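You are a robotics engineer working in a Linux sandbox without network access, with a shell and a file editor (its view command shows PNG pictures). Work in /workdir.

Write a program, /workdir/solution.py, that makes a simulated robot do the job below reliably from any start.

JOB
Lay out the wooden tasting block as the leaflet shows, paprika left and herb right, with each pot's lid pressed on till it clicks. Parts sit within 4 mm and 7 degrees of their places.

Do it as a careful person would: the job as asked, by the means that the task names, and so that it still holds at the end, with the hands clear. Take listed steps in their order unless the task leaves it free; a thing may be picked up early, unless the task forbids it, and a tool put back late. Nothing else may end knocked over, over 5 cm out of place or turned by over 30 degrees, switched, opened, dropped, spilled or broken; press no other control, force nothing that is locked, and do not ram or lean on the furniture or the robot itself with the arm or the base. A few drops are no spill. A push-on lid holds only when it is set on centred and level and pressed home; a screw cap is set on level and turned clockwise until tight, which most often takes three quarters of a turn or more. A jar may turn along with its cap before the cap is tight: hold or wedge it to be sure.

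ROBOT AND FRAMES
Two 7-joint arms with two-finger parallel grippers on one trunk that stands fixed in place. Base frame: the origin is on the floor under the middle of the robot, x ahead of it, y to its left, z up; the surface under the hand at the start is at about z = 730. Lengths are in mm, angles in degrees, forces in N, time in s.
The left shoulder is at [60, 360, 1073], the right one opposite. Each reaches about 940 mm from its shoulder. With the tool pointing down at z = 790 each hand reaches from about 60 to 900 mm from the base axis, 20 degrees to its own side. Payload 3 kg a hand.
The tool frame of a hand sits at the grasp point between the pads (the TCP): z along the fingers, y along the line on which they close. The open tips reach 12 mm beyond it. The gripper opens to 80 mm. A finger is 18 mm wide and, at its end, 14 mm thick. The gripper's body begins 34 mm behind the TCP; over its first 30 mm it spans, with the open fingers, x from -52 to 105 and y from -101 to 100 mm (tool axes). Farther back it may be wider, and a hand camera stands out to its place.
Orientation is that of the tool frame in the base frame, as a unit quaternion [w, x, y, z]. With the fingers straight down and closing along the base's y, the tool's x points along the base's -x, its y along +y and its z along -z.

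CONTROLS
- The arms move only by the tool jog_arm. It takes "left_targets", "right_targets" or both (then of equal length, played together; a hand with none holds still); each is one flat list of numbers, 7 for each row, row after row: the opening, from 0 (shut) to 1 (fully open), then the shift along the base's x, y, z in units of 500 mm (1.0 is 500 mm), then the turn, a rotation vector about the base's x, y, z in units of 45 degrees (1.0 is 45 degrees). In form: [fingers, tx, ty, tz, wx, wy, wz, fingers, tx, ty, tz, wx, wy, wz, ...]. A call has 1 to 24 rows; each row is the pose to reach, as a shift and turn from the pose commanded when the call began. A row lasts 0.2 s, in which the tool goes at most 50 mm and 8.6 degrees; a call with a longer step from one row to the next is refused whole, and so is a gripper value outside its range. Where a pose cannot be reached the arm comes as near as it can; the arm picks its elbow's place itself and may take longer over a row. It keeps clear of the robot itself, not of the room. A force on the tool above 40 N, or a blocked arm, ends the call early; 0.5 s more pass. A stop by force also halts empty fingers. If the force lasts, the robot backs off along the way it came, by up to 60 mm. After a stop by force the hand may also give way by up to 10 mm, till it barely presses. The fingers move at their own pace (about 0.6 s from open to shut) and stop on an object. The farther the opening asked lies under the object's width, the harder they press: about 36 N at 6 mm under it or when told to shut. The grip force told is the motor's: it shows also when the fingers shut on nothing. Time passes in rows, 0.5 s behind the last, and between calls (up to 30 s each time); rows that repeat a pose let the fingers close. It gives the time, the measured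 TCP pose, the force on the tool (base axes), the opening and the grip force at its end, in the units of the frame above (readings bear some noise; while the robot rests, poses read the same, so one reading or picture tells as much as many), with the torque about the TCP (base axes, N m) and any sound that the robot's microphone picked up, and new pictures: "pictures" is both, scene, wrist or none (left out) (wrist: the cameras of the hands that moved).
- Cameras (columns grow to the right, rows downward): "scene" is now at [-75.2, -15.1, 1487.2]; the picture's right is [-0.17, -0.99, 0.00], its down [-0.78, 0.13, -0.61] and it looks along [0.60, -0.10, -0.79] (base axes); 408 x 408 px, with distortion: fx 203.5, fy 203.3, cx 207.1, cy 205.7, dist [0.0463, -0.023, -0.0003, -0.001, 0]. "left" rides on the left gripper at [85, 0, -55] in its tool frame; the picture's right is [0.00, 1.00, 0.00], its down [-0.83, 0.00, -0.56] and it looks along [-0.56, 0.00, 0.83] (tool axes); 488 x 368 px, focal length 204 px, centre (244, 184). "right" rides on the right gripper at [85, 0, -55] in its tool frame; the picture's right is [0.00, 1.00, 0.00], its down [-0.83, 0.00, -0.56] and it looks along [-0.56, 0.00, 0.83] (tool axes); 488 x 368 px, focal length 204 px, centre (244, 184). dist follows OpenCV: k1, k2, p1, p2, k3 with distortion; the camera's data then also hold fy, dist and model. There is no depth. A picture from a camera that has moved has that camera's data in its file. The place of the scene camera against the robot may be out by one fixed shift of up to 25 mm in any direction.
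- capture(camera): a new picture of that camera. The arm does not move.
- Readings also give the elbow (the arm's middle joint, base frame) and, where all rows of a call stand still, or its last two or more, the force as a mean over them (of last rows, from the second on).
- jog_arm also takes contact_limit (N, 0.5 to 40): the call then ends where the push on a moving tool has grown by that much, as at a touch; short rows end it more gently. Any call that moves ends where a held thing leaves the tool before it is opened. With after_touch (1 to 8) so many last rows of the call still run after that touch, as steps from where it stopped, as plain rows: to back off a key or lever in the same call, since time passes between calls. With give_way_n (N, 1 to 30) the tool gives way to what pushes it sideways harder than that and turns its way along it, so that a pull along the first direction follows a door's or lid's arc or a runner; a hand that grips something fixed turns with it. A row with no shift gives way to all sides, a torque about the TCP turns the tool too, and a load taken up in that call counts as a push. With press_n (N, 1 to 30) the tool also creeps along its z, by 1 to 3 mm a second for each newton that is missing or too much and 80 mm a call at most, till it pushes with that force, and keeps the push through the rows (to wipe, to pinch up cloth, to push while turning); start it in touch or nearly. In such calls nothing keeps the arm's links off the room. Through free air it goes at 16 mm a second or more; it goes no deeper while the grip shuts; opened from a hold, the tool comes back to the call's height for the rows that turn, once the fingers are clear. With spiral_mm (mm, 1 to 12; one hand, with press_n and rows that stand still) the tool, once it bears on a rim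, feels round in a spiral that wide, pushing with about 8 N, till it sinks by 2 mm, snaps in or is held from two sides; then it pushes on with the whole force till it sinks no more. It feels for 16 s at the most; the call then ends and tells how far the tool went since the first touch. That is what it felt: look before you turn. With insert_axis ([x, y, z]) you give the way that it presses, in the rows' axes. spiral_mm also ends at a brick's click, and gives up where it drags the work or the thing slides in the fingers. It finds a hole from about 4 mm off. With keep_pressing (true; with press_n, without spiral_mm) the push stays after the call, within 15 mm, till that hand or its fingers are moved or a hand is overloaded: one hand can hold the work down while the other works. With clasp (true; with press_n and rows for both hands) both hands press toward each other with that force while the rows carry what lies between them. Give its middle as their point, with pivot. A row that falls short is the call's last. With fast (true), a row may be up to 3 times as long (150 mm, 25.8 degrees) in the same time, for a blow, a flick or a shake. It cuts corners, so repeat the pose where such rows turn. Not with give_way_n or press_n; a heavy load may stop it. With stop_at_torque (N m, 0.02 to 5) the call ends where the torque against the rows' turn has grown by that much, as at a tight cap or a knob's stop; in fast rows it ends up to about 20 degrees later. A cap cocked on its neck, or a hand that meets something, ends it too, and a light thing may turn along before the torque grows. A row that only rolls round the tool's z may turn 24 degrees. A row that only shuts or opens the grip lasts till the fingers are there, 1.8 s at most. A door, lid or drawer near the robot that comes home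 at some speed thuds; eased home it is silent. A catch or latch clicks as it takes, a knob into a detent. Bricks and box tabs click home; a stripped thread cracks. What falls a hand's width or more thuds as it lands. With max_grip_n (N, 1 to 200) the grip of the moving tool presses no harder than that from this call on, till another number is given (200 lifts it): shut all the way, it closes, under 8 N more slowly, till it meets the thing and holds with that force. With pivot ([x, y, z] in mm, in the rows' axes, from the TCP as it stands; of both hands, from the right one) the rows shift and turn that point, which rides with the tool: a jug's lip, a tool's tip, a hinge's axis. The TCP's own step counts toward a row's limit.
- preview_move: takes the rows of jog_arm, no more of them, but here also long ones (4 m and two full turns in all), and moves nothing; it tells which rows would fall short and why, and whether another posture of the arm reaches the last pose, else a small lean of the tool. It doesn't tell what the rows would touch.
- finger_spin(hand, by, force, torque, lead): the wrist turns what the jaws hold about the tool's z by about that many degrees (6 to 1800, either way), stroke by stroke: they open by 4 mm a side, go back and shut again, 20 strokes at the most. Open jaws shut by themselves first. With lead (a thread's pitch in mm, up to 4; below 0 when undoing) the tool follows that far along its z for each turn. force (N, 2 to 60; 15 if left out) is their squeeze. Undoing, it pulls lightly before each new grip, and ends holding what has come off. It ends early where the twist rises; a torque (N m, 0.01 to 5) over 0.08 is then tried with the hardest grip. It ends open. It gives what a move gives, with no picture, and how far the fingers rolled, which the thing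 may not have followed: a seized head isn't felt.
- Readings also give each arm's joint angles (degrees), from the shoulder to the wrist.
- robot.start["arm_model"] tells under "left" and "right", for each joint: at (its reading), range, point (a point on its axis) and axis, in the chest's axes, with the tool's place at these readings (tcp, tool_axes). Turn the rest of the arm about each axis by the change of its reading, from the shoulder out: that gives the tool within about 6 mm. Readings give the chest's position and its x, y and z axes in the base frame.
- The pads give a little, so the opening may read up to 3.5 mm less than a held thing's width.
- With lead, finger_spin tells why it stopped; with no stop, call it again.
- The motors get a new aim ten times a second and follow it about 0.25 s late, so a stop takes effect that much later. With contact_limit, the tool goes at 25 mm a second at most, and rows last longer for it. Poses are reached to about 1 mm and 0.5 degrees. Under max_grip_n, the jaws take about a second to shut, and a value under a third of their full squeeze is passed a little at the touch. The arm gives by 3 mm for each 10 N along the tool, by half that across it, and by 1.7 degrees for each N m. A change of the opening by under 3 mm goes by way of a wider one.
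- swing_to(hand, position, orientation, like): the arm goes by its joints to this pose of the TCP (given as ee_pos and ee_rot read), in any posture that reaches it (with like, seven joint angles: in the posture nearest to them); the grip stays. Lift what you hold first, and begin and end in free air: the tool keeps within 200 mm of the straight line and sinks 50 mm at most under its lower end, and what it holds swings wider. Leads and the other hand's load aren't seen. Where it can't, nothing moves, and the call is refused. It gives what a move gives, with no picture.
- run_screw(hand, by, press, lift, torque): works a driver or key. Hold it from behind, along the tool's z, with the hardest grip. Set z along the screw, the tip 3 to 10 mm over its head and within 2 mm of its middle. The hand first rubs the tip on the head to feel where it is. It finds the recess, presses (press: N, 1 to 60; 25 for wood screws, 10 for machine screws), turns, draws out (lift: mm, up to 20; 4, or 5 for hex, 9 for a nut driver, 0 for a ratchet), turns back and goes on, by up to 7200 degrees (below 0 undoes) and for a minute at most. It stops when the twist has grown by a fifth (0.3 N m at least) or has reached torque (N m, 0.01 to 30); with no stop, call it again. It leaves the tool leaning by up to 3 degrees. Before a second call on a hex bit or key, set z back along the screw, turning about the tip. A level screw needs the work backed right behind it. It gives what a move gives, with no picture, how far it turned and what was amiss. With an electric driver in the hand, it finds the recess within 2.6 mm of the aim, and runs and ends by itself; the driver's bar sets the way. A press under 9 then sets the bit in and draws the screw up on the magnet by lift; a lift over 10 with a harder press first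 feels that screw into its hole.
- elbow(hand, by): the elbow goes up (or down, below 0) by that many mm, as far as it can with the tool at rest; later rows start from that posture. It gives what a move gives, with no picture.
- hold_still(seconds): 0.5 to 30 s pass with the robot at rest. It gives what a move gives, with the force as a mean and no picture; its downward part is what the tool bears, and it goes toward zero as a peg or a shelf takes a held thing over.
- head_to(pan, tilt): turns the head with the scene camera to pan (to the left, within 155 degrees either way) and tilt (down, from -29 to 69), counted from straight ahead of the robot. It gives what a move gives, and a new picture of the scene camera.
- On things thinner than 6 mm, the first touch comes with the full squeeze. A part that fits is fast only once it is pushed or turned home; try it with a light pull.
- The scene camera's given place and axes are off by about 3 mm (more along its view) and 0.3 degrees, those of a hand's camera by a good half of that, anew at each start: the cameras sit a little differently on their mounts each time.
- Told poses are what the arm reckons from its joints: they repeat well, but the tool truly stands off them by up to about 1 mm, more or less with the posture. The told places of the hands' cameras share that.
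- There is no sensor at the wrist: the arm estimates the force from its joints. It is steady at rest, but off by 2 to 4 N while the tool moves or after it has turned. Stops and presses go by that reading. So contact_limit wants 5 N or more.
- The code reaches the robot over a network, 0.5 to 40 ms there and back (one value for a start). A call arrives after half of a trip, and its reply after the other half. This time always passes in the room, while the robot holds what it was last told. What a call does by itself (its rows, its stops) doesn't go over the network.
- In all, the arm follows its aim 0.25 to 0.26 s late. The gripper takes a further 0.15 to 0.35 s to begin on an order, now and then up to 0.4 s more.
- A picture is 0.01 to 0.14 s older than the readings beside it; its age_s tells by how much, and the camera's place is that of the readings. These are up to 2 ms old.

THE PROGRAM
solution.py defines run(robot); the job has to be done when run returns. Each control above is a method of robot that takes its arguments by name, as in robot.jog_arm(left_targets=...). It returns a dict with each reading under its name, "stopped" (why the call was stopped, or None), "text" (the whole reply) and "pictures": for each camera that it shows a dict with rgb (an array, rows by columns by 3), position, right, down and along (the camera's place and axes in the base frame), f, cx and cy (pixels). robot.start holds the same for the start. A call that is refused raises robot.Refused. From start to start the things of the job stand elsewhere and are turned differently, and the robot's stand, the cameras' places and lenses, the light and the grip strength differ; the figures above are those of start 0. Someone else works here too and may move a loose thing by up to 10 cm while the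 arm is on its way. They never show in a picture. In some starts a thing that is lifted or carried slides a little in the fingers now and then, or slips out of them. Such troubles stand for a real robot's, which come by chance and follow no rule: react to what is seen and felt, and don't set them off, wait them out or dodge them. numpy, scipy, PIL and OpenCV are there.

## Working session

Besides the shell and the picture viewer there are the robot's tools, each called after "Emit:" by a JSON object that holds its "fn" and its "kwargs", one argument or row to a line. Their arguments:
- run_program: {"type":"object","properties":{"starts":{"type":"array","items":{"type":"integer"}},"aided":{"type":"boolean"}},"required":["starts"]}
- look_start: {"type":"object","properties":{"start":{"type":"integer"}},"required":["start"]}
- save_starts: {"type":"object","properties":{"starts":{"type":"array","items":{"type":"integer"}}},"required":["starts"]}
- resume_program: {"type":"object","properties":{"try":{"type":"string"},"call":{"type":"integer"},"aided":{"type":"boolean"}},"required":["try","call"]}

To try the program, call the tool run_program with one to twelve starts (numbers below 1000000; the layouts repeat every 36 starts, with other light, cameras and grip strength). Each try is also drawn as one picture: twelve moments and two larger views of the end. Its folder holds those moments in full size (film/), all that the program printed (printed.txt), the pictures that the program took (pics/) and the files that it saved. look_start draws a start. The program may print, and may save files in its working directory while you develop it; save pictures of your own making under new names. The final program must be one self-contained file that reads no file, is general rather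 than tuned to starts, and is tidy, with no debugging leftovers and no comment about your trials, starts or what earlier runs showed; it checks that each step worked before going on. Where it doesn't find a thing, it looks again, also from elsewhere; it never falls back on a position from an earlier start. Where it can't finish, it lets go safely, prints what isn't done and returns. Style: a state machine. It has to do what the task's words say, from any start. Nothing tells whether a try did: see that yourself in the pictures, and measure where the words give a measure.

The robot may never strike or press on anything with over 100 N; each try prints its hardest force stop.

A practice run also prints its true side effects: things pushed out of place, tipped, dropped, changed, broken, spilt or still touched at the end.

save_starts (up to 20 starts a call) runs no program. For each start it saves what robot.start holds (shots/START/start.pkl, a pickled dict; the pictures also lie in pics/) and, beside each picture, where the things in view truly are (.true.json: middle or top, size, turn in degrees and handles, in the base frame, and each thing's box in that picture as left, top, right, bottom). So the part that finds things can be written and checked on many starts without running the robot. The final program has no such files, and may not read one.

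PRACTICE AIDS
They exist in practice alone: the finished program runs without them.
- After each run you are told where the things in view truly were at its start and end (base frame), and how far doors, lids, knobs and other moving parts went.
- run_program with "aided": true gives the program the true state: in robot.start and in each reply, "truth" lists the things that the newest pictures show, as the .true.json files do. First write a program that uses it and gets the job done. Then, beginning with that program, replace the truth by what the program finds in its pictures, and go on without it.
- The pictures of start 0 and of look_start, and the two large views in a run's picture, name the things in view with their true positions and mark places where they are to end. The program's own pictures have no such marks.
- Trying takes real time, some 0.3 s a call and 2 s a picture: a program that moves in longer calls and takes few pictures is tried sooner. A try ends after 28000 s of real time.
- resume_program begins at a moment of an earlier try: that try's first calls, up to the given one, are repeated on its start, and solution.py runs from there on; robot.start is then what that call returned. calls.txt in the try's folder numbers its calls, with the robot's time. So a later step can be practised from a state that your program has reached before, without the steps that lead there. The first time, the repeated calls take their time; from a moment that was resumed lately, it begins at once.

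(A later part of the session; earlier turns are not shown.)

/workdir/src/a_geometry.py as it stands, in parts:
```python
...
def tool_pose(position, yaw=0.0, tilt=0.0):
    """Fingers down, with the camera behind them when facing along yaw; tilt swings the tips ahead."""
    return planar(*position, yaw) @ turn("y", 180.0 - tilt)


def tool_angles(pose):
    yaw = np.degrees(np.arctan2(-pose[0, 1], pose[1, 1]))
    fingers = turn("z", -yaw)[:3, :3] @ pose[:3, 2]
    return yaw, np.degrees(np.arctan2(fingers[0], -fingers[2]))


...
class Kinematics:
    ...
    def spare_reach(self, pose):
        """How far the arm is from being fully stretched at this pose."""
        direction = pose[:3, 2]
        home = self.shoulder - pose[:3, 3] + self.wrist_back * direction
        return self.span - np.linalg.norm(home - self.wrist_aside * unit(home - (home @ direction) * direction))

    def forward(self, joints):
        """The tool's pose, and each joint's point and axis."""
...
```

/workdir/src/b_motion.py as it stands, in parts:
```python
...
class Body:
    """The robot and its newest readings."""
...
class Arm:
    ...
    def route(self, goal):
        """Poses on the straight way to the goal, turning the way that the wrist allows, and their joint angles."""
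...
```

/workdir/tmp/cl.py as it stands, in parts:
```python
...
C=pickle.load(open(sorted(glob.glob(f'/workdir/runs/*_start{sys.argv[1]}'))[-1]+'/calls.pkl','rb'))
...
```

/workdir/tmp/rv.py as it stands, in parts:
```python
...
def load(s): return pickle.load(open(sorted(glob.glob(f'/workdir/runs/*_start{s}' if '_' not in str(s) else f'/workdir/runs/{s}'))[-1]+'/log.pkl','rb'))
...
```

```bash
cd /workdir; cat tmp/rv.py tmp/an.py tmp/cl.py tmp/q2.py tmp/p2.py; ls runs | tail -20; ls runs/016_start218 runs/016_start218/pics | head -30
```

```text
import sys,glob,pickle,time; sys.path[:0]=['/workdir/src','/workdir/tmp']
from f_job import *
from types import SimpleNamespace as NS
from PIL import Image
from functools import lru_cache
np.set_printoptions(precision=2,suppress=True,linewidth=170)
@lru_cache(4)
def load(s): return pickle.load(open(sorted(glob.glob(f'/workdir/runs/*_start{s}' if '_' not in str(s) else f'/workdir/runs/{s}'))[-1]+'/log.pkl','rb'))
def handpose(P):
    T=shift(*P['ee']); T[:3,:3]=P['R']; return T
def scene_at(P):
    S=Scene(); S.things=[Thing(k,f,p,None,bool(l or h)) for k,f,p,l,h,c in P['things']]
    for t,(k,f,p,l,h,c) in zip(S.things,P['things']):
        if c is not None: t.put_on(S.things[c],inverse(P['things'][c][2])@p)
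    S.block=S.things[0]; S.board=S.things[1] if len(S.things)>1 else None
    return S
def mkview(P,mount=None):
    T=handpose(P); held=[Thing(k,f,p) for k,f,p,l,h,c in P['things'] if h]
    return View(P,NS(mount=P['mount'] if mount is None else mount,name=P['hand']),hand_solids(T,P['opening'])+[s for t in held for s in t.solids])
if 'hand_solids' not in globals():
    def hand_solids(T,op):
        lo,hi,n=gripper_boxes(op); return [(T,a-1,b+1) for a,b in zip(lo[:n+1],hi[:n+1])]
def draw(v,looks,pose,solids,sc=2,reach=1.5,im=None):
    im=cv2.resize(v.rgb.astype(np.uint8),None,fx=sc,fy=sc,interpolation=cv2.INTER_CUBIC) if im is None else np.ascontiguousarray(im[::-1,::-1])
    S=Sighting(looks,pose,[v],solids,reach); m,c=S.peaks()
    for p,o in zip(S.pixels,c&(np.abs(m)<0.8)): cv2.circle(im,tuple(int(round(x)) for x in (p+0.5)*sc-0.5),1,(0,255,255) if o else (255,0,255),-1)
    return np.ascontiguousarray(im[::-1,::-1])
def save(ims,nc):
    while len(ims)%nc: ims.append(ims[0]*0)
    Image.fromarray(np.vstack([np.hstack(ims[i:i+nc]) for i in range(0,len(ims),nc)])).save('/workdir/tmp/v.png')
if __name__=='__main__':
    sc=float(sys.argv[1]); nc=int(sys.argv[2]); ims=[]
    for a in sys.argv[3:]:
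        s,i,*kinds=a.split(':'); P=load(s)[int(i)]; v=mkview(P); S=scene_at(P); im=None
        for t in S.things:
            if t.kind in kinds and not t.lost: im=draw(v,t.looks,t.pose,S.solids(t),sc,im=im)
        if im is None: im=np.ascontiguousarray(cv2.resize(P['rgb'],None,fx=sc,fy=sc,interpolation=cv2.INTER_CUBIC)[::-1,::-1])
        cv2.putText(im,f"{s} {i} {P['tag']}",(5,15),0,0.5,(255,255,0),1); ims.append(im)
    save(ims,nc)
import sys,glob,re
for d in sorted(glob.glob(f'/workdir/runs/{sys.argv[1]}*')):
    try: L=open(d+'/notes.txt').read().split('\n')
    except FileNotFoundError: print(d,'no notes'); continue
    print('==',d.split('/')[-1],L[-2].strip()); state=''
    for l in L:
        w=l.split()
        if len(w)<3: continue
        if ' pic ' in l:
            state=' '.join(w[2:])
            if w[2] in('SEEK','DIVERT','RECOVER') or w[2]=='SURVEY' and w[-1]!='0': print('  ',' '.join(w))
            continue
        bad=False
        if w[2]=='fit' and not state.startswith('SEEK'):
            m=re.search(r' s([\d.]+) l([\d.]+) d([\d.inf]+) a([\d.]+) move (\S+) (\S+)',l); s,la,db,a,x,y=map(float,m.groups())
            bad=a<float(sys.argv[2] if len(sys.argv)>2 else 0.58) or la<0.55 or db>0.7 or (abs(x)>2.5 or abs(y)>2.5) and 'APPROACH' not in state or abs(x)>4.5 or abs(y)>4.5
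            l=l[:l.rindex('(')]
        elif w[2]=='touch': bad=abs(float(w[5]))>2.5 or w[3] not in('8','16')
        elif w[2]=='confirm': bad=float(w[-1])<0.35
        elif w[2] in('SETBACK','STOPPED') or w[2]=='HEARD' and w[3]!='snap' or 'LOST' in l: bad=True
        if bad: print('  ',' '.join(l.split())[:130],'|',state.lower())
import pickle,sys,glob,numpy as np
sys.path[:0]=['/workdir/src']
from a_geometry import *
np.set_printoptions(precision=1,suppress=True,linewidth=200)
C=pickle.load(open(sorted(glob.glob(f'/workdir/runs/*_start{sys.argv[1]}'))[-1]+'/calls.pkl','rb'))
for j in range(int(sys.argv[2]),int(sys.argv[3])):
    n,k,r=C[j]
    if n=='capture': continue
    h=k.get('hand') or ('left' if 'left_targets' in k else 'right')
    w,x,y,z=r[h+'_ee_rot']; P=np.eye(4); P[:3,:3]=Rotation.from_quat([x,y,z,w]).as_matrix()
    print(j+1,n[:5],h[0],np.array(k['position']) if 'position' in k else np.array(k[h+'_targets'])[-6:-3]*500,'->',np.array(r[h+'_ee_pos']),np.array(tool_angles(P)),'F',np.array(r[h+'_wrist_force']),'op',r[h+'_opening'],'q',np.round(r[h+'_joint angles']).astype(int),(r['stopped'] or '')[28:70],[l[:150] for l in r['text'].split('\n') if not l.startswith(('left','right','chest','head ','time','stopped'))] or '')
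from rv import *
import p2
from multiprocessing import Pool
RUNS=['015_start216']+['016_start%d'%s for s in range(217,229)]
def one(run):
    s=int(run[-3:]); L=load(run); TS=p2.scene_of(s%36); rng=np.random.default_rng(s); out=[]
    mounts={h:next(P['mount'] for P in L[::-1] if P['hand']==h) for h in HANDS}; ref={}
    for h in HANDS:
        V=[mkview(P,mounts[h]) for P in L if P['tag']=='calibrate' and P['hand']==h][-3:]
        ref[h]=fit(TS.block.looks,TS.block.pose,V).pose
    seen=set()
    for i,P in enumerate(L):
        w=P['tag'].split(); key=(P['tag'],tuple(np.round(P['ee']/3)))
        if w[0] not in('carry','release','approach','inspect') or key in seen or s==227 and i>30: continue
        seen.add(key); S=scene_at(P); h=P['hand']; bias=shift(*(ref[h]-TS.block.pose)[:3,3])
        if w[0]=='approach':
            kind=w[-1] if w[-1] in ROUND else 'holder'
            t=min((t for t in S.things if t.kind==kind and (kind=='holder' or t.flavour==w[1])),key=lambda t:np.linalg.norm(t.pose[:2,3]-P['ee'][:2]))
            T=bias@min(TS.all(kind),key=lambda u:distance(u.pose,t.pose)).pose
            if distance(T,t.pose)>8 or lean_of(T)>3: continue
        else:
            t=S.block; T=ref[h]
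            if np.linalg.norm(T[:2,3]-P['ee'][:2])>140: continue
        if KINDS and t.kind not in KINDS: continue
        t.set_pose(T); v=mkview(P); so=S.solids(t)
        f=fit(t.looks,T@planar(*rng.uniform(-2.5,2.5,2),0,rng.uniform(-.5,.5)),[v],so)
        e=f.pose[:2,3]-T[:2,3]; yaw=tool_angles(handpose(P))[0]; e=turn('z',-yaw)[:2,:2]@e
        out.append((t.kind,s,i,e[0],e[1],f.support,f.count,f.doubt,P['ee'][2],tool_angles(handpose(P))[1]))
    return out
KINDS=sys.argv[1:]
if __name__=='__main__':
    R=sum(Pool(2).map(one,RUNS),[]); pickle.dump(R,open('q2.pkl','wb'))
    for k in ('block','holder','pot','lid'):
        A=np.array([r[1:] for r in R if r[0]==k])
        if not len(A): continue
        A=A[A[:,4]>0.3]
        e=np.hypot(A[:,2],A[:,3]); print(k,len(A),'err p50/90/97',np.percentile(e,[50,90,97]),'>1.5:',(e>1.5).sum(),'>2.5:',(e>2.5).sum(),'bias',np.median(A[:,2:4],0),'support p2/10/50',np.percentile(A[:,4],[2,10,50]))
        print('   worst',[('%d:%d'%tuple(a[:2]),a[2:5].round(1).tolist()) for a in A[np.argsort(-e)[:7]]])
import sys,time; sys.path[:0]=['/workdir/src','/workdir/tmp']
from b_motion import *
from c_plan import *
from truth import *
import pickle
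class R: pass
def scene_of(s):
    T=things(s); S=Scene()
    B=T['tasting block'][0]; S.block=Thing('block',None,planar(*B['centre'][:2],764,B['yaw']))
    H=[planar(*T[n][0]['centre'][:2],760,T[n][0]['yaw'])@shift(-34,-18) for n in('herb sign','paprika sign')]
    S.board=Thing('board',None,planar(*(H[0][:2,3]+H[1][:2,3])/2,740,yaw_of(H[0]))@shift(0,75)); S.things=[S.block,S.board]
    for Hh,fl,sg in zip(H,(['herb','paprika','herb'],['paprika','herb','paprika']),('herb','paprika')):
        h=Thing('holder',None,Hh); S.things.append(h)
        for o,f in zip(HOLDER_OPENINGS['cracker'],fl): S.things.append(Thing('cracker',f,shift(o[0],o[1],-16),h))
        S.things+=[Thing('sign',sg,shift(34,18,-16),h),Thing('spoon',None,shift(67,-18,-16),h)]
    for k,f,n in [('pot','paprika','paprika dip pot'),('pot','herb','herb dip pot'),('lid','paprika','orange pot lid'),('lid','herb','green pot lid')]:
        t=T[n][0]; P=planar(*t['centre'][:2],740,0)
        if t['tilt']>5: P=shift(*t['centre'])@turn('x',t['tilt']*(-1 if t['centre'][1]>-100 else 1))@shift(z=-6)
        S.things.append(Thing(k,f,P))
    return S
if __name__=='__main__':
  for s in (range(36) if len(sys.argv)<2 else map(int,sys.argv[1:])):
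    t0=time.time(); r=R(); r.start=pickle.load(open(f'/workdir/shots/{s}/start.pkl','rb')); body=Body(r); arms=list(body.arms.values())
    S=scene_of(s); out=[]; done=[]; pots={}
    for kind,fl in STEPS:
        sgn=-1 if fl=='paprika' else 1
        places=[Place(kind,fl,S.block,shift(sgn*o[0],o[1],-18)) for o in BLOCK_OPENINGS[kind]] if kind!='lid' else [Place(kind,fl,pots[fl],shift(z=31))]
        for place in places:
            for n in range(3):
                c=[p for p in S.all(kind) if p.flavour in(fl,None) and p not in done]
                t=min((plan(S,arms,p,place) for p in c),key=lambda t:t.cost)
                if not t.arm: out.append(f'{kind[:2]}{fl[0]}:NONE'); t=Transfer(0,None,c[0],place)
                elif t.cost>25: out.append(f'{kind[:2]}{fl[0]}:{t.arm.name[0].upper()}{lean_of(t.take@turn("y",180)):.0f}({t.cost:.0f})'+('' if t.place is place else '>%s'%t.place.pose[:2,3].round()))
                t.part.carrier=None; t.part.local=t.place.pose
                if t.place is place: break
            done.append(t.part)
            if kind=='pot': pots[fl]=t.part
    print(s,*out,'%.0fs'%(time.time()-t0),flush=True)
011_start60
011_start61
011_start65
014_start216
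014_start217
014_start219
015_start216
016_start217
016_start218
016_start219
016_start220
016_start221
016_start222
016_start223
016_start224
016_start225
016_start226
016_start227
016_start228
017_start227
runs/016_start218:
calls.pkl
calls.txt
film
film.png
log.pkl
notes.txt
pics
printed.txt
solution.py

runs/016_start218/pics:
000_left.json
000_left.png
000_right.json
000_right.png
000_scene.json
000_scene.png
016_left.json
016_left.png
023_right.json
023_right.png
025_right.json
025_right.png
028_right.json
028_right.png
030_right.json
030_right.png
032_right.json
032_right.png
```

View /workdir/runs/016_start227/film.png

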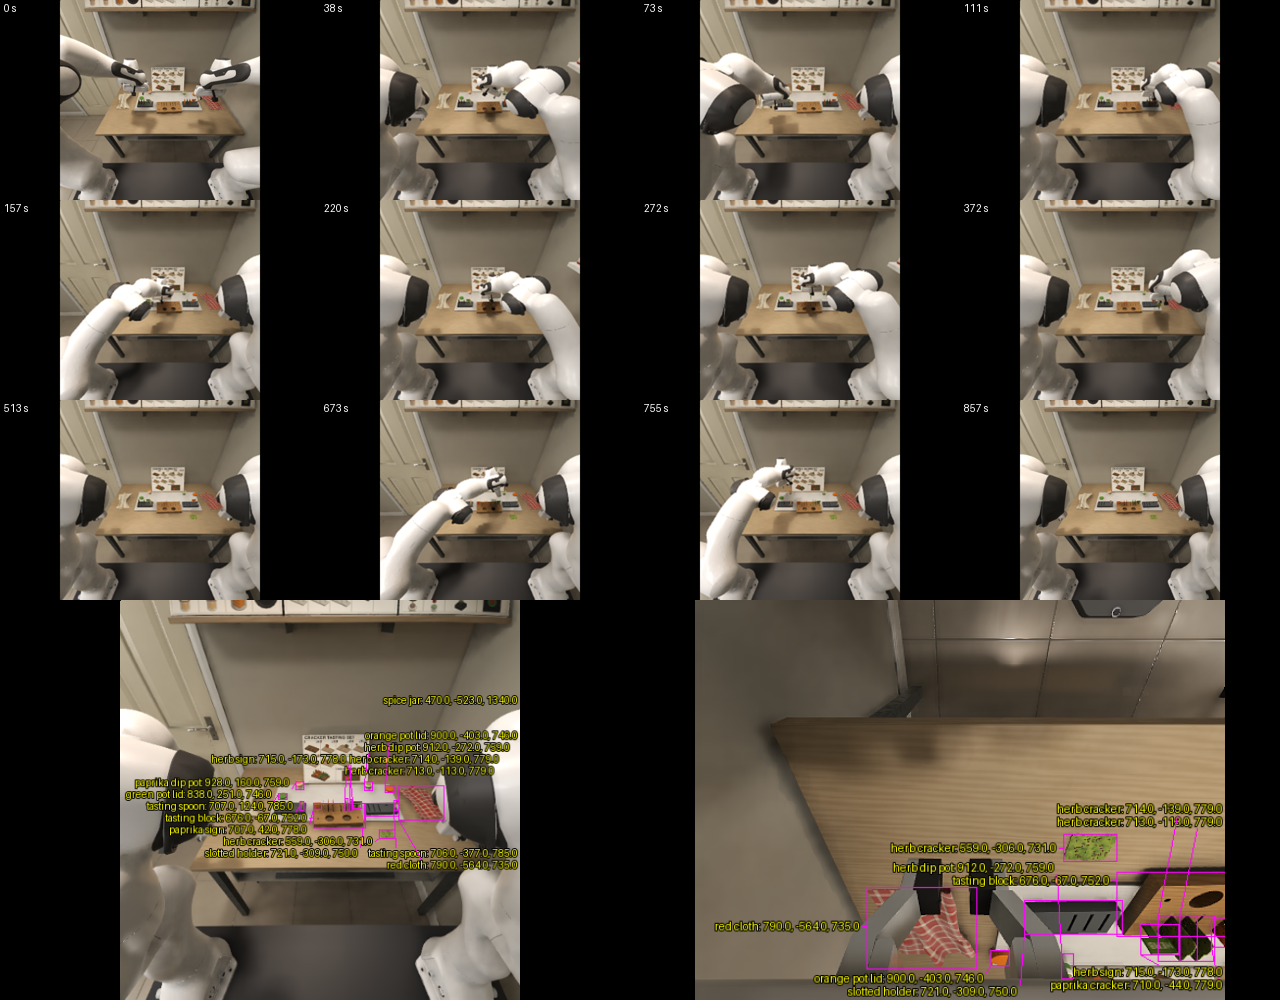

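```bash
cd /workdir; cat runs/016_start218/notes.txt | grep -n "CARRY.*lid\|PRESS\|DIVERT\|SEEK" | head -20; grep -n "SETBACK" runs/016_start22[678]/notes.txt | cut -c1-330 | head -20
```

```text
165: 405.0 #267 SEEK pic 61
197: 431.8 #287 SEEK pic 68
204: 440.8 #294 DIVERT PAPRIKA LID pic 71
212: 445.2 #298 SEEK pic 73
219: 454.1 #305 DIVERT PAPRIKA LID pic 76
228: 458.5 #309 SEEK pic 78
235: 467.5 #316 DIVERT PAPRIKA LID pic 81
243: 471.9 #320 SEEK pic 83
250: 481.0 #327 DIVERT PAPRIKA LID pic 86
270: 519.4 #353 SEEK pic 93
277: 528.9 #360 DIVERT HERB LID pic 96
284: 532.9 #364 PRESS_LID HERB LID pic 98
runs/016_start226/notes.txt:122: 326.5 #212   SETBACK swing_to was refused: it found no way there; nothing moved
runs/016_start226/notes.txt:127: 327.9 #213   SETBACK swing_to was refused: it found no way there; nothing moved
runs/016_start226/notes.txt:132: 327.9 #213   SETBACK swing_to was refused: it found no way there; nothing moved
runs/016_start226/notes.txt:137: 327.9 #213   SETBACK swing_to was refused: it found no way there; nothing moved
runs/016_start226/notes.txt:142: 327.9 #213   SETBACK swing_to was refused: it found no way there; nothing moved
runs/016_start227/notes.txt:78: 221.0 #150   SETBACK the herb cracker did not go in
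runs/016_start227/notes.txt:84: 227.2 #155   SETBACK the right hand fell short
runs/016_start227/notes.txt:103: 269.4 #192   SETBACK the herb cracker did not go in
runs/016_start227/notes.txt:122: 312.5 #228   SETBACK the herb cracker did not go in
runs/016_start227/notes.txt:141: 353.2 #264   SETBACK the herb cracker did not go in
runs/016_start227/notes.txt:146: 360.6 #269   SETBACK the right hand fell short
runs/016_start227/notes.txt:151: 368.5 #275   SETBACK the right hand fell short
runs/016_start227/notes.txt:156: 376.4 #281   SETBACK the right hand fell short
runs/016_start227/notes.txt:161: 384.4 #287   SETBACK the right hand fell short
runs/016_start227/notes.txt:167: 393.7 #295   SETBACK the right hand fell short
runs/016_start227/notes.txt:173: 403.1 #303   SETBACK the right hand fell short
runs/016_start227/notes.txt:179: 412.6 #311   SETBACK the right hand fell short
runs/016_start227/notes.txt:185: 422.1 #319   SETBACK the right hand fell short
runs/016_start227/notes.txt:191: 431.6 #327   SETBACK the right hand fell short
runs/016_start227/notes.txt:197: 441.1 #335   SETBACK the right hand fell short
```

```bash
cd /workdir; sed -n 112,128p runs/016_start226/notes.txt | cut -c1-220; python3 tmp/cl.py 226 206 216 | cut -c1-260; grep -n "swing_to" runs/016_start226/calls.txt | sed -n 1,3p; sed -n 208,216p runs/016_start226/calls.txt | cut -c1-400; echo; grep -n "SETBACK" runs/016_start228/notes.txt; python3 tmp/cl.py 228 218 232 | cut -c1-260;
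```

```text
 299.6 #194 RELEASE PAPRIKA SIGN pic 44
 302.7 #197     fit block 1 n84 s0.85 l0.85 d0.21 a0.85 move 0.2 -0.2 -0.03 (706.7 -86.8 764.0 y15.5 l0.0)
 302.7 #197     confirm paprika sign True 1.00
 304.3 #198 CHOOSE pic 45
 304.3 #198   plan herb sign left cost 39 tilt -16 from (742.8 105.4 744.0 y-89.9 l0.0) to block (801.4 -24.1 746.0 y15.5 l0.0) spin 0
 304.3 #198 APPROACH HERB SIGN pic 45
 315.5 #204     fit holder 1 n95 s0.87 l0.87 d0.23 a0.87 move 0.2 0.0 0.03 (724.9 139.1 760.0 y-89.9 l0.0)
 317.3 #206     fit holder 2 n157 s0.88 l0.89 d0.16 a0.88 move -0.0 0.0 -0.01 (724.9 139.1 760.0 y-89.9 l0.0)
 317.3 #206 GRASP HERB SIGN pic 47
 325.2 #211 CARRY HERB SIGN pic 47
 326.5 #212   SETBACK swing_to was refused: it found no way there; nothing moved
 326.5 #212 RECOVER HERB SIGN pic 47
 326.5 #212 DIVERT HERB SIGN pic 47
 326.5 #212   plan herb sign left cost 18 tilt -16 from (749.1 89.2 853.6 y-121.5 l0.3) to block (801.4 -24.1 746.0 y15.5 l0.0) spin 0
 326.5 #212 CARRY HERB SIGN pic 47
 327.9 #213   SETBACK swing_to was refused: it found no way there; nothing moved
 327.9 #213 RECOVER HERB SIGN pic 47
207 jog_a l [  0.   0. -15.] -> [743.2 105.4 830.6] [ 90.1 -16.2] F [-4.7  1.6  1.6] op 16.4 q [ 39  52 -28  83  48  53  81]  
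208 jog_a l [  0.   0. -30.] -> [742.5 105.1 800.2] [ 90.3 -16.2] F [-1.4  0.3 -1.2] op 16.4 q [ 38  54 -26  82  49  51  80]  
209 jog_a l [0. 0. 0.] -> [742.5 105.2 800.2] [ 90.3 -16.2] F [-1.3  0.3 -1.3] op 3.6 q [ 38  54 -26  82  49  51  80]  
210 jog_a l [ 0.  0. 25.] -> [742.7 104.9 825.1] [ 90.3 -16.2] F [-1.2 -0.3 -1.8] op 3.6 q [ 39  52 -27  83  48  52  81]  
211 jog_a l [ 0.  0. 85.] -> [742.9 105.5 909.7] [ 90.3 -16.2] F [-1.5  1.  -2.3] op 3.6 q [ 41  44 -32  84  44  59  84]  
212 swing l [750.2  89.3 909.7] -> [749.4  89.1 909.6] [ 58.5 -16. ] F [ 0.   1.4 -2.7] op 3.6 q [ 34  51 -26  69  37  72  61]  
213 swing l [755.9  74.9 909.6] -> [755.7  75.4 909.9] [ 30.9 -16.1] F [-0.1  0.7 -3.2] op 3.6 q [ 30  60 -21  50  30  85  41]  
214 swing l [742.9 105.2 910. ] -> [742.8 104.8 910.2] [ 90.2 -16.1] F [-1.2  0.7 -0.7] op 3.6 q [ 41  44 -31  84  44  58  84]  
216 jog_a l [  0.1   0.2 -80. ] -> [743.3 106.  829.6] [ 90.  -16.2] F [-0.6  0.  -1.5] op 3.6 q [ 39  51 -27  84  48  52  81]  
2:2 2.7 s swing_to
3:3 5.8 s swing_to
4:4 8.3 s swing_to
208 320.8 s jog_arm
209 321.9 s jog_arm
210 323.5 s jog_arm
211 325.2 s jog_arm
212 326.5 s swing_to
213 327.9 s swing_to
214 330.2 s swing_to
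215 330.2 s capture
216 332.2 s jog_arm

134: 365.0 #224   SETBACK swing_to was refused: it found no way there; nothing moved
139: 365.0 #224   SETBACK swing_to was refused: it found no way there; nothing moved
144: 365.0 #224   SETBACK swing_to was refused: it found no way there; nothing moved
149: 365.0 #224   SETBACK swing_to was refused: it found no way there; nothing moved
154: 365.0 #224   SETBACK swing_to was refused: it found no way there; nothing moved
159: 365.0 #224   SETBACK swing_to was refused: it found no way there; nothing moved
219 jog_a l [ -0.5  -0.8 -15. ] -> [875.   63.  808.1] [119.8 -46. ] F [ 0.8  2.  -0.2] op 58.5 q [ 27  75 -21  48  80  42  91]  
220 jog_a l [  0.   0. -30.] -> [874.9  62.9 778.4] [119.7 -46. ] F [-0.2  0.1 -0.4] op 58.5 q [ 26  80 -20  43  80  42  91]  
221 jog_a l [0. 0. 0.] -> [874.8  62.8 778.2] [119.8 -46. ] F [ 0.1 -0.1  0.2] op 42.6 q [ 26  80 -20  43  80  41  91]  
222 jog_a l [ 0.  0. 25.] -> [874.8  62.3 803. ] [119.8 -45.8] F [ 0.7  0.2 -1.9] op 42.6 q [ 26  76 -20  47  79  42  92]  
223 jog_a l [  0.   0. 107.] -> [874.9  63.3 909.9] [119.9 -46. ] F [ 1.2 -0.2 -1.5] op 42.3 q [ 30  63 -25  57  77  46  95]  
224 swing l [839.5  58.5 909.9] -> [839.4  58.2 909.9] [ 95.9 -45.9] F [ 0.9 -0.7 -2.4] op 42.3 q [ 27  64 -26  53  76  68  80]  
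225 swing l [657.6 147.9 910. ] -> [657.9 148.  910.3] [ 46.7 -46. ] F [ 0.4  0.  -2. ] op 42.3 q [ 28  45 -27  82  52  94  36]  
226 swing l [597.  177.8 910. ] -> [597.5 178.2 910.2] [ 31.  -45.9] F [-0.7 -0.3 -2.1] op 42.3 q [ 34  40 -32  91  42  98  21]  
228 jog_a l [   0.    0. -128.] -> [597.  177.7 781.7] [ 30.8 -45.9] F [-0.7 -0.5 -2.1] op 42.3 q [ 31  54 -28  88  47  90  16]  
230 jog_a l [-0.  0. -6.] -> [597.  177.7 776.2] [ 30.7 -46. ] F [-1.2 -0.1 -1.4] op 42.3 q [ 31  54 -27  88  47  90  16]  
231 jog_a l [  0.   0. -12.] -> [597.9 178.3 774.5] [ 30.7 -46. ] F [ 1.6 -0.2 -0.5] op 42.3 q [ 31  54 -27  88  47  90  16] : the force on the tool changed by as much 
232 jog_a l [0. 0. 0.] -> [597.  178.2 774.5] [ 30.7 -46. ] F [-0.7  0.4 -1. ] op 52.5 q [ 31  54 -27  88  47  89  16]  
```

```bash
cd /workdir; grep -n "POT\|plan paprika pot\|SETBACK\|STOPPED" runs/016_start227/notes.txt | sed -n '/POT/,$p' | cut -c1-250 | head -30; ls runs/017_start227
```

```text
325: 654.9 #490 APPROACH PAPRIKA POT pic 98
328: 682.4 #495 GRASP PAPRIKA POT pic 100
329: 683.6 #497   STOPPED stopped in row 2 (left hand): the arm was blocked (forearm on something outside); the commanded pose is now the measured one
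330: 685.2 #497   SETBACK the left hand was stopped: stopped in row 2 (left hand): the arm was blocked (forearm on something outside); the commanded pose is now the measured one
331: 685.2 #497 RECOVER PAPRIKA POT pic 100
354: 695.5 #505   plan paprika pot left cost 70 tilt -40 from (929.2 161.2 740.0 y0.0 l0.0) to board (589.4 221.8 730.0 y-90.0 l0.0) spin -67
355: 695.5 #505 APPROACH PAPRIKA POT pic 103
358: 720.8 #511 GRASP PAPRIKA POT pic 105
359: 725.4 #514   SETBACK the left hand fell short
360: 725.4 #514 RECOVER PAPRIKA POT pic 105
382: 738.4 #523   plan paprika pot left cost 70 tilt -40 from (929.3 161.1 740.0 y0.0 l0.0) to board (589.4 221.8 730.0 y-90.0 l0.0) spin -67
383: 738.4 #523 APPROACH PAPRIKA POT pic 108
386: 763.9 #529 GRASP PAPRIKA POT pic 110
387: 768.5 #532   SETBACK the left hand fell short
388: 768.5 #532 RECOVER PAPRIKA POT pic 110
410: 781.5 #541   plan paprika pot left cost 70 tilt -40 from (929.3 161.4 740.0 y0.0 l0.0) to board (589.4 221.8 730.0 y-90.0 l0.0) spin -67
411: 781.5 #541 APPROACH PAPRIKA POT pic 113
434: 813.3 #552   plan paprika pot left cost 70 tilt -40 from (929.4 161.2 740.0 y0.0 l0.0) to board (589.4 221.8 730.0 y-90.0 l0.0) spin -67
435: 813.3 #552 APPROACH PAPRIKA POT pic 117
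439: 841.1 #558 GRASP PAPRIKA POT pic 119
440: 845.7 #561   SETBACK the left hand fell short
441: 845.7 #561 RECOVER PAPRIKA POT pic 119
calls.txt
film
film.png
pics
printed.txt
solution.py
```

```bash
cd /workdir; cat > tmp/r1.py <<'E'
from rv import *
def body_at(s,n):
    d=sorted(glob.glob(f'/workdir/runs/016_start{s}'))[-1]; C=pickle.load(open(d+'/calls.pkl','rb'))
    r=NS(start=pickle.load(open(f'/workdir/shots/{s%36}/start.pkl','rb'))); b=Body(r)
    for c in C[:n]: b.reading={**b.reading,**c[2]}
    for a in b.arms.values(): a.aim=a.pose
    return b
if __name__=='__main__':
  for s,n,goal in ((226,212,tool_pose((801.4,-24.1,910),15.5-180,-16)),(226,212,tool_pose((801.4,-24.1,910),15.5,-16)),(228,224,None)):
    b=body_at(s,n); a=b.arms['left']
    if goal is None: continue
    try:
        for p,j in a.route(goal): print(p[:3,3],np.array(tool_angles(p)),j if j is None else j.round(),a.kinematics.spare_reach(p).round())
    except Setback as e: print(e)
    print()
E
cd tmp; python3 r1.py; cd ..; sed -n 128,137p runs/016_start228/notes.txt | cut -c1-200;  python3 tmp/cl.py 227 490 516 | cut -c1-260
```

```text
[755.9   74.95 909.65] [ 30.6  -16.04] [ 31.  61. -25.  50.  34.  86.  40.] 16.0
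[762.4  60.8 909.7] [  2.73 -16.03] None -13.0
[768.9   46.65 909.75] [-25.14 -16.03] None -31.0
[775.4  32.5 909.8] [-53.01 -16.02] None -35.0
[781.9   18.35 909.85] [-80.89 -16.02] None -28.0
[788.4   4.2 909.9] [-108.76  -16.01] None -14.0
[794.9   -9.95 909.95] [-136.63  -16.01] [  38.   71.  -23.   33.    7.   73. -108.] 1.0
[801.4 -24.1 910. ] [-164.5  -16. ] [  41.   65.  -24.   47.   12.   60. -138.] 11.0

the left hand cannot reach that far

 311.4 #209   plan paprika pot left cost 83 tilt -46 from (879.2 58.8 740.0 y0.0 l0.0) to board (589.2 33.2 730.0 y-90.0 l0.0) spin 259
 311.4 #209 APPROACH PAPRIKA POT pic 49
 353.0 #216     fit paprika pot 1 n22 s0.51 l0.51 d0.40 a0.51 move 0.8 -3.1 0.00 (879.9 55.7 740.0 y0.0 l0.0)
 355.0 #218     fit paprika pot 2 n52 s0.60 l0.70 d0.21 a0.60 move -0.5 -0.8 0.00 (879.4 54.9 740.0 y0.0 l0.0)
 355.0 #218 GRASP PAPRIKA POT pic 51
 363.7 #223 CARRY PAPRIKA POT pic 51
 365.0 #224   SETBACK swing_to was refused: it found no way there; nothing moved
 365.0 #224 RECOVER PAPRIKA POT pic 51
 365.0 #224 DIVERT PAPRIKA POT pic 51
 365.0 #224   plan paprika pot left cost 1 tilt -46 from (840.2 49.3 871.9 y-24.0 l0.1) to board (589.2 33.2 730.0 y-90.0 l0.0) spin 259Traceback (most recent call last):
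  File "/workdir/tmp/cl.py", line 5, in <module>
    C=pickle.load(open(sorted(glob.glob(f'/workdir/runs/*_start{sys.argv[1]}'))[-1]+'/calls.pkl','rb'))
                  ~~~~^^^^^^^^^^^^^^^^^^^^^^^^^^^^^^^^^^^^^^^^^^^^^^^^^^^^^^^^^^^^^^^^^^^^^^^^^^^^^^^^
FileNotFoundError: [Errno 2] No such file or directory: '/workdir/runs/017_start227/calls.pkl'
```

```bash
cd /workdir; sed -i "s#f'/workdir/runs/\*_start{sys.argv\[1\]}'))\[-1\]+'/calls.pkl'#f'/workdir/runs/*_start{sys.argv[1]}/calls.pkl'))[-1]#" tmp/cl.py; sed -i "s#sorted(glob.glob(f'/workdir/runs/\*_start{s}' if '_' not in str(s) else f'/workdir/runs/{s}'))\[-1\]+'/log.pkl'#sorted(glob.glob(f'/workdir/runs/*_start{s}/log.pkl' if '_' not in str(s) else f'/workdir/runs/{s}/log.pkl'))[-1]#" tmp/rv.py; python3 tmp/cl.py 227 486 516 | cut -c1-300; python3 tmp/rv.py 1.3 2 227:98 227:99; ls runs/016_start227/film
```

```text
487 jog_a l [0. 0. 0.] -> [ 715.2 -163.6  802.1] [ 92.4 -23. ] F [-2.2 -0.5 -0.9] op 12.5 q [ 44  75 -19  43  45  54 109]  
488 jog_a l [ 0.  0. 45.] -> [ 714.9 -164.3  847.1] [ 92.4 -23. ] F [-2.5 -0.7 -0.3] op 12.5 q [ 45  69 -20  48  44  56 110]  
490 jog_a l [ 0.   0.  62.8] -> [ 715.2 -163.9  909.6] [ 92.4 -22.9] F [-1.6 -0.6 -0.7] op 12.5 q [ 46  63 -21  49  42  60 112]  
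491 jog_a l [0. 0. 0.] -> [ 715.2 -164.   909.6] [ 92.4 -23. ] F [-1.9 -0.8 -0.9] op 57.7 q [ 46  63 -21  49  42  60 112]  
492 swing l [925.2 161.8 910. ] -> [925.  161.5 910.2] [-177.7  -46. ] F [-0.1  4.3  3.5] op 57.7 q [  26   64  -21   62    2   12 -155]  
494 jog_a l [ -2.  -1. -92.] -> [923.1 160.6 817.6] [-177.5  -46. ] F [-0.3  3.6  4.8] op 57.7 q [  26   77  -23   54    4    9 -153]  
496 jog_a l [ -0.6  -0.1 -15. ] -> [927.1 156.  820.6] [-177.7  -47.2] F [0.5 4.5 1.7] op 57.7 q [  25   78  -23   51    4    9 -152]  ['the left forearm leant on something, up to 39 N', 'hardest press of base, trunk or arm so far: 39 N']
497 jog_a l [ -4.5   4.8 -17.6] -> [922.1 152.4 831.1] [-177.8  -47.2] F [-1.   4.3  2.7] op 57.7 q [  27   75  -23   56    4    8 -152] : the arm was blocked (forearm on somethin ['the left forearm leant on something, up to 46 N', 'hardest press of base, trunk or arm so far: 46 N', 'stops so far: 1
498 jog_a l [ 0.   0.  78.9] -> [921.4 151.9 910.2] [-177.7  -47.2] F [0.2 2.  3.5] op 57.7 q [  27   64  -22   64    1   10 -153]  ['hardest press of base, trunk or arm so far: 46 N', 'stops so far: 1']
499 swing l [885.7 164.1 915.8] -> [885.4 163.8 915.9] [-140.   -29.4] F [-1.7  2.5  4.7] op 57.7 q [  28   65  -23   49   -6   53 -116]  ['hardest press of base, trunk or arm so far: 46 N', 'stops so far: 1']
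500 swing l [826.2 184.5 925. ] -> [826.3 184.7 924.9] [-77.8   0. ] F [-0.8  2.   2.1] op 57.7 q [ 25  58 -23  53  20  72 -72]  ['hardest press of base, trunk or arm so far: 46 N', 'stops so far: 1']
502 swing l [826.2 184.5 925. ] -> [826.2 184.4 924.9] [-12.7   0.2] F [-0.9  2.4  1.1] op 57.7 q [ 28  60 -30  53  26  73  -9]  ['hardest press of base, trunk or arm so far: 46 N', 'stops so far: 1']
504 swing l [826.2 184.5 925. ] -> [826.4 184.6 925.4] [52.1 -0.1] F [ 0.5  0.5 -0.7] op 57.7 q [ 26  59 -26  52  24  73  57]  ['hardest press of base, trunk or arm so far: 46 N', 'stops so far: 1']
506 jog_a l [0. 0. 0.] -> [826.6 184.4 925.3] [51.8 -0.1] F [-0.2  2.4 -0.7] op 57.7 q [ 26  59 -26  52  24  73  56]  ['hardest press of base, trunk or arm so far: 46 N', 'stops so far: 1']
507 swing l [911.1 164.4 911.9] -> [911.4 164.6 911.5] [-153.5  -35.1] F [-0.2  1.5  4. ] op 57.7 q [  27   67  -23   49   -7   41 -127]  ['hardest press of base, trunk or arm so far: 46 N', 'stops so far: 1']
508 swing l [923.2 161.5 910. ] -> [922.7 161.5 909.8] [177.1 -40.2] F [-1.3  3.5  3.5] op 57.7 q [  29   66  -26   59   26   20 -178]  ['hardest press of base, trunk or arm so far: 46 N', 'stops so far: 1']
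510 jog_a l [ -0.1   0.5 -92. ] -> [923.3 162.1 818.3] [177.1 -40.1] F [-1.1  4.5  3.2] op 57.7 q [  26   77  -23   50   24   17 -175]  ['hardest press of base, trunk or arm so far: 46 N', 'stops so far: 1']
512 jog_a l [ -0.8  -1.  -15. ] -> [922.4 160.8 802.7] [177.2 -40.1] F [-0.6  2.4  3.4] op 57.7 q [  26   80  -23   48   23   16 -174]  ['hardest press of base, trunk or arm so far: 46 N', 'stops so far: 1']
513 jog_a l [  0.   0. -30.] -> [923.6 159.  780.4] [177.1 -40.6] F [-0.9  1.  -0.5] op 57.7 q [  24   85  -24   41   22   17 -172]  ['the left forearm leant on something, up to 19 N', 'hardest press of base, trunk or arm so far: 46 N', 'stops so far: 1']
514 jog_a l [-1.3  2.  -7.4] -> [924.7 159.3 780.6] [176.9 -40.8] F [1.5 0.6 1.5] op 57.7 q [  24   86  -23   40   21   18 -171]  ['the left forearm leant on something, up to 38 N', 'hardest press of base, trunk or arm so far: 46 N', 'stops so far: 1']
515 jog_a l [  0.    0.  129.4] -> [920.9 163.  895. ] [177.  -39.4] F [ 0.5 -1.3  0. ] op 57.7 q [  28   66  -24   59   24   20 -177]  ['the left forearm leant on something, up to 37 N', 'hardest press of base, trunk or arm so far: 46 N', 'stops so far: 1']
516 jog_a l [ 3.8 -3.7 15. ] -> [924.4 158.9 909.9] [177.  -40.8] F [ 1.6 -1.9 -2.3] op 57.7 q [  28   66  -24   59   23   20 -177]  ['hardest press of base, trunk or arm so far: 46 N', 'stops so far: 1']
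00_0s.png
01_38s.png
02_73s.png
03_111s.png
04_157s.png
05_220s.png
06_272s.png
07_372s.png
08_513s.png
09_673s.png
10_755s.png
11_857s.png
```

View /workdir/tmp/v.png

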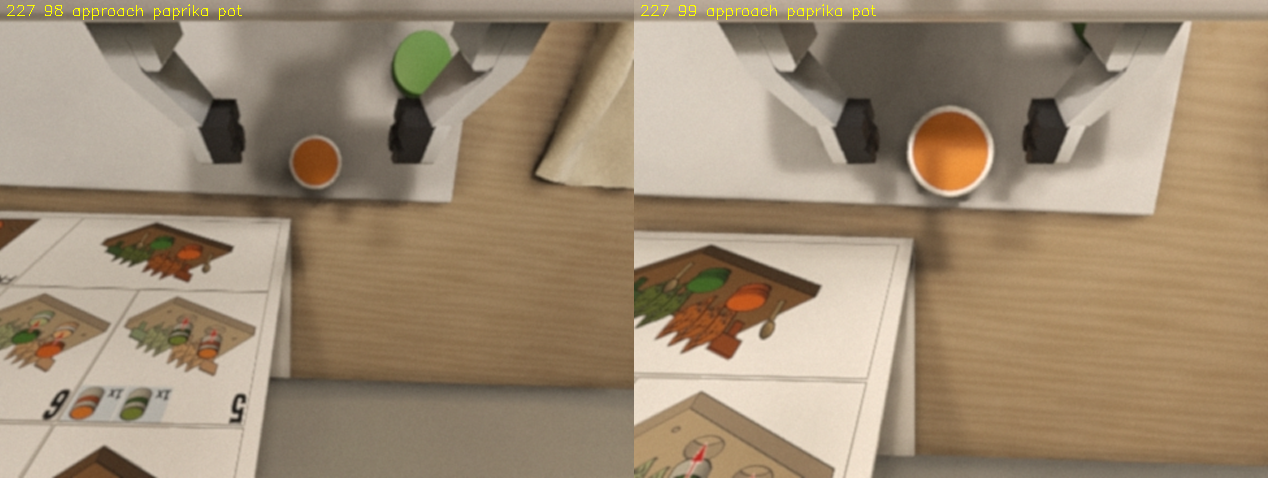

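```bash
cd /workdir; cat > tmp/r2.py <<'E'
from r1 import *
C=pickle.load(open('/workdir/runs/016_start227/calls.pkl','rb'))
for n in (492,494,496,497,510,512,513,514,515,516):
    b=body_at(227,n); a=b.arms['left']; T,p,ax=a.kinematics.forward(a.joints)
    print(n,'elbow',b.reading['left_elbow'],'p3',p[3].round(),'p4',p[4].round(),'p6',p[6].round(),'tcp',T[:3,3].round(),'Fz',b.reading['left_wrist_force'],b.reading['left_wrist_torque'])
print(C[495][2]['text'])
print(b.arms['left'].kinematics.shoulder, b.arms['left'].kinematics.wrist_back,b.arms['left'].kinematics.wrist_aside)
E
cd tmp; python3 r2.py; cd ..; python3 - <<'E'
import json,glob
for s in (11,):
    for f in sorted(glob.glob(f'/workdir/shots/{s}/pics/*scene*.true.json')):
        d=json.load(open(f))
        for t in (d if isinstance(d,list) else d.get('things',d)):
            if not any(k in t['name'] for k in ('cracker','sign','spoon')): print({k:v for k,v in t.items() if k!='box'})
E
```

```text
492 elbow [358.1, 246.1, 1140.8] p3 [ 358.  246. 1141.] p4 [719. 191. 996.] p6 [853. 159. 979.] tcp [925. 162. 910.] Fz [-0.1, 4.3, 3.5] [-0.08, 0.7, -0.06]
494 elbow [367.0, 248.1, 1070.9] p3 [ 367.  248. 1071.] p4 [718. 192. 905.] p6 [851. 157. 887.] tcp [923. 160. 817.] Fz [-0.3, 3.6, 4.8] [-0.05, 0.74, 0.03]
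496 elbow [367.0, 250.0, 1062.0] p3 [ 367.  250. 1062.] p4 [721. 190. 903.] p6 [854. 154. 888.] tcp [927. 156. 820.] Fz [0.5, 4.5, 1.7] [-0.14, 0.72, -0.02]
497 elbow [365.0, 242.9, 1082.1] p3 [ 365.  243. 1082.] p4 [716. 188. 915.] p6 [849. 151. 900.] tcp [922. 153. 832.] Fz [-1.0, 4.3, 2.7] [0.03, 0.54, -0.04]
510 elbow [366.1, 247.2, 1069.0] p3 [ 366.  247. 1069.] p4 [723. 180. 920.] p6 [859. 165. 895.] tcp [923. 162. 818.] Fz [-1.1, 4.5, 3.2] [-0.08, 0.61, 0.04]
512 elbow [367.1, 248.9, 1055.8] p3 [ 367.  250. 1055.] p4 [723. 181. 904.] p6 [858. 165. 879.] tcp [922. 162. 802.] Fz [-0.6, 2.4, 3.4] [0.1, 0.56, 0.11]
513 elbow [366.8, 258.9, 1024.1] p3 [ 367.  259. 1025.] p4 [724. 183. 881.] p6 [859. 163. 856.] tcp [924. 160. 780.] Fz [-0.9, 1.0, -0.5] [-0.11, -0.02, -0.06]
514 elbow [366.9, 261.8, 1020.0] p3 [ 367.  262. 1020.] p4 [725. 184. 880.] p6 [860. 163. 855.] tcp [925. 159. 779.] Fz [1.5, 0.6, 1.5] [0.0, 0.23, -0.04]
515 elbow [358.0, 239.2, 1131.1] p3 [ 358.  239. 1132.] p4 [722. 178. 999.] p6 [858. 167. 973.] tcp [921. 164. 895.] Fz [0.5, -1.3, 0.0] [0.12, 0.01, 0.06]
516 elbow [357.0, 239.0, 1135.1] p3 [ 357.  239. 1136.] p4 [ 723.  176. 1010.] p6 [859. 163. 986.] tcp [924. 160. 911.] Fz [1.6, -1.9, -2.3] [0.25, -0.05, 0.11]
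time_s: 683.6
left_ee_pos: [927.1, 156.0, 820.6]
left_ee_rot: [-0.001, 0.916, 0.021, 0.4]
left_wrist_force: [0.5, 4.5, 1.7]
left_wrist_torque: [-0.14, 0.72, -0.02]
left_opening: 57.7
left_grip_force: 0.0
left_joint angles: [25.4, 78.5, -23.4, 50.7, 4.5, 9.0, -152.0]
left_elbow: [367.0, 250.0, 1062.0]
right_ee_pos: [399.2, -500.2, 910.2]
right_ee_rot: [0.0, 0.0, 1.0, -0.001]
right_wrist_force: [-4.4, -1.5, -0.8]
right_wrist_torque: [0.01, -0.31, -0.04]
right_opening: 12.5
right_grip_force: 0.2
right_joint angles: [99.9, 26.3, -115.5, 159.3, 38.7, 39.5, -49.8]
right_elbow: [115.1, -241.2, 1372.0]
left joints allow a turn about the tool's z of: [80.0, -300.0]
the left forearm leant on something, up to 39 N
chest position: [-1.1, -0.4, 1072.9]
chest axes: [[1.0, 0.0, 0.001], [0.0, 1.0, 0.0002], [-0.001, -0.0002, 1.0]]
head pan, tilt: [0.0, 42.1]
hardest press of base, trunk or arm so far: 39 N
[  59.96  360.02 1073.  ] 206.98349770530064 88.06572362548212
{'name': 'tasting block', 'centre': [677.0, -67.0, 752.0], 'size': [260.0, 150.0, 24.0], 'yaw': -87.0, 'tilt': 0, 'foot_top_z': [740.0, 764.0]}
{'name': 'paprika dip pot', 'centre': [928.0, 160.0, 759.0], 'size': [44.0, 44.0, 38.0], 'yaw': -102.0, 'tilt': 0, 'foot_top_z': [740.0, 778.0]}
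{'name': 'herb dip pot', 'centre': [912.0, -272.0, 759.0], 'size': [44.0, 44.0, 38.0], 'yaw': 7.0, 'tilt': 0, 'foot_top_z': [740.0, 778.0]}
{'name': 'orange pot lid', 'centre': [900.0, -403.0, 746.0], 'size': [51.0, 51.0, 12.0], 'yaw': 144.0, 'tilt': 0, 'foot_top_z': [740.0, 752.0]}
{'name': 'green pot lid', 'centre': [838.0, 251.0, 746.0], 'size': [51.0, 51.0, 12.0], 'yaw': 61.0, 'tilt': 0, 'foot_top_z': [740.0, 752.0]}
{'name': 'slotted holder', 'centre': [725.0, 190.0, 750.0], 'size': [170.0, 75.0, 20.0], 'yaw': -90.0, 'tilt': 0, 'foot_top_z': [740.0, 760.0]}
```

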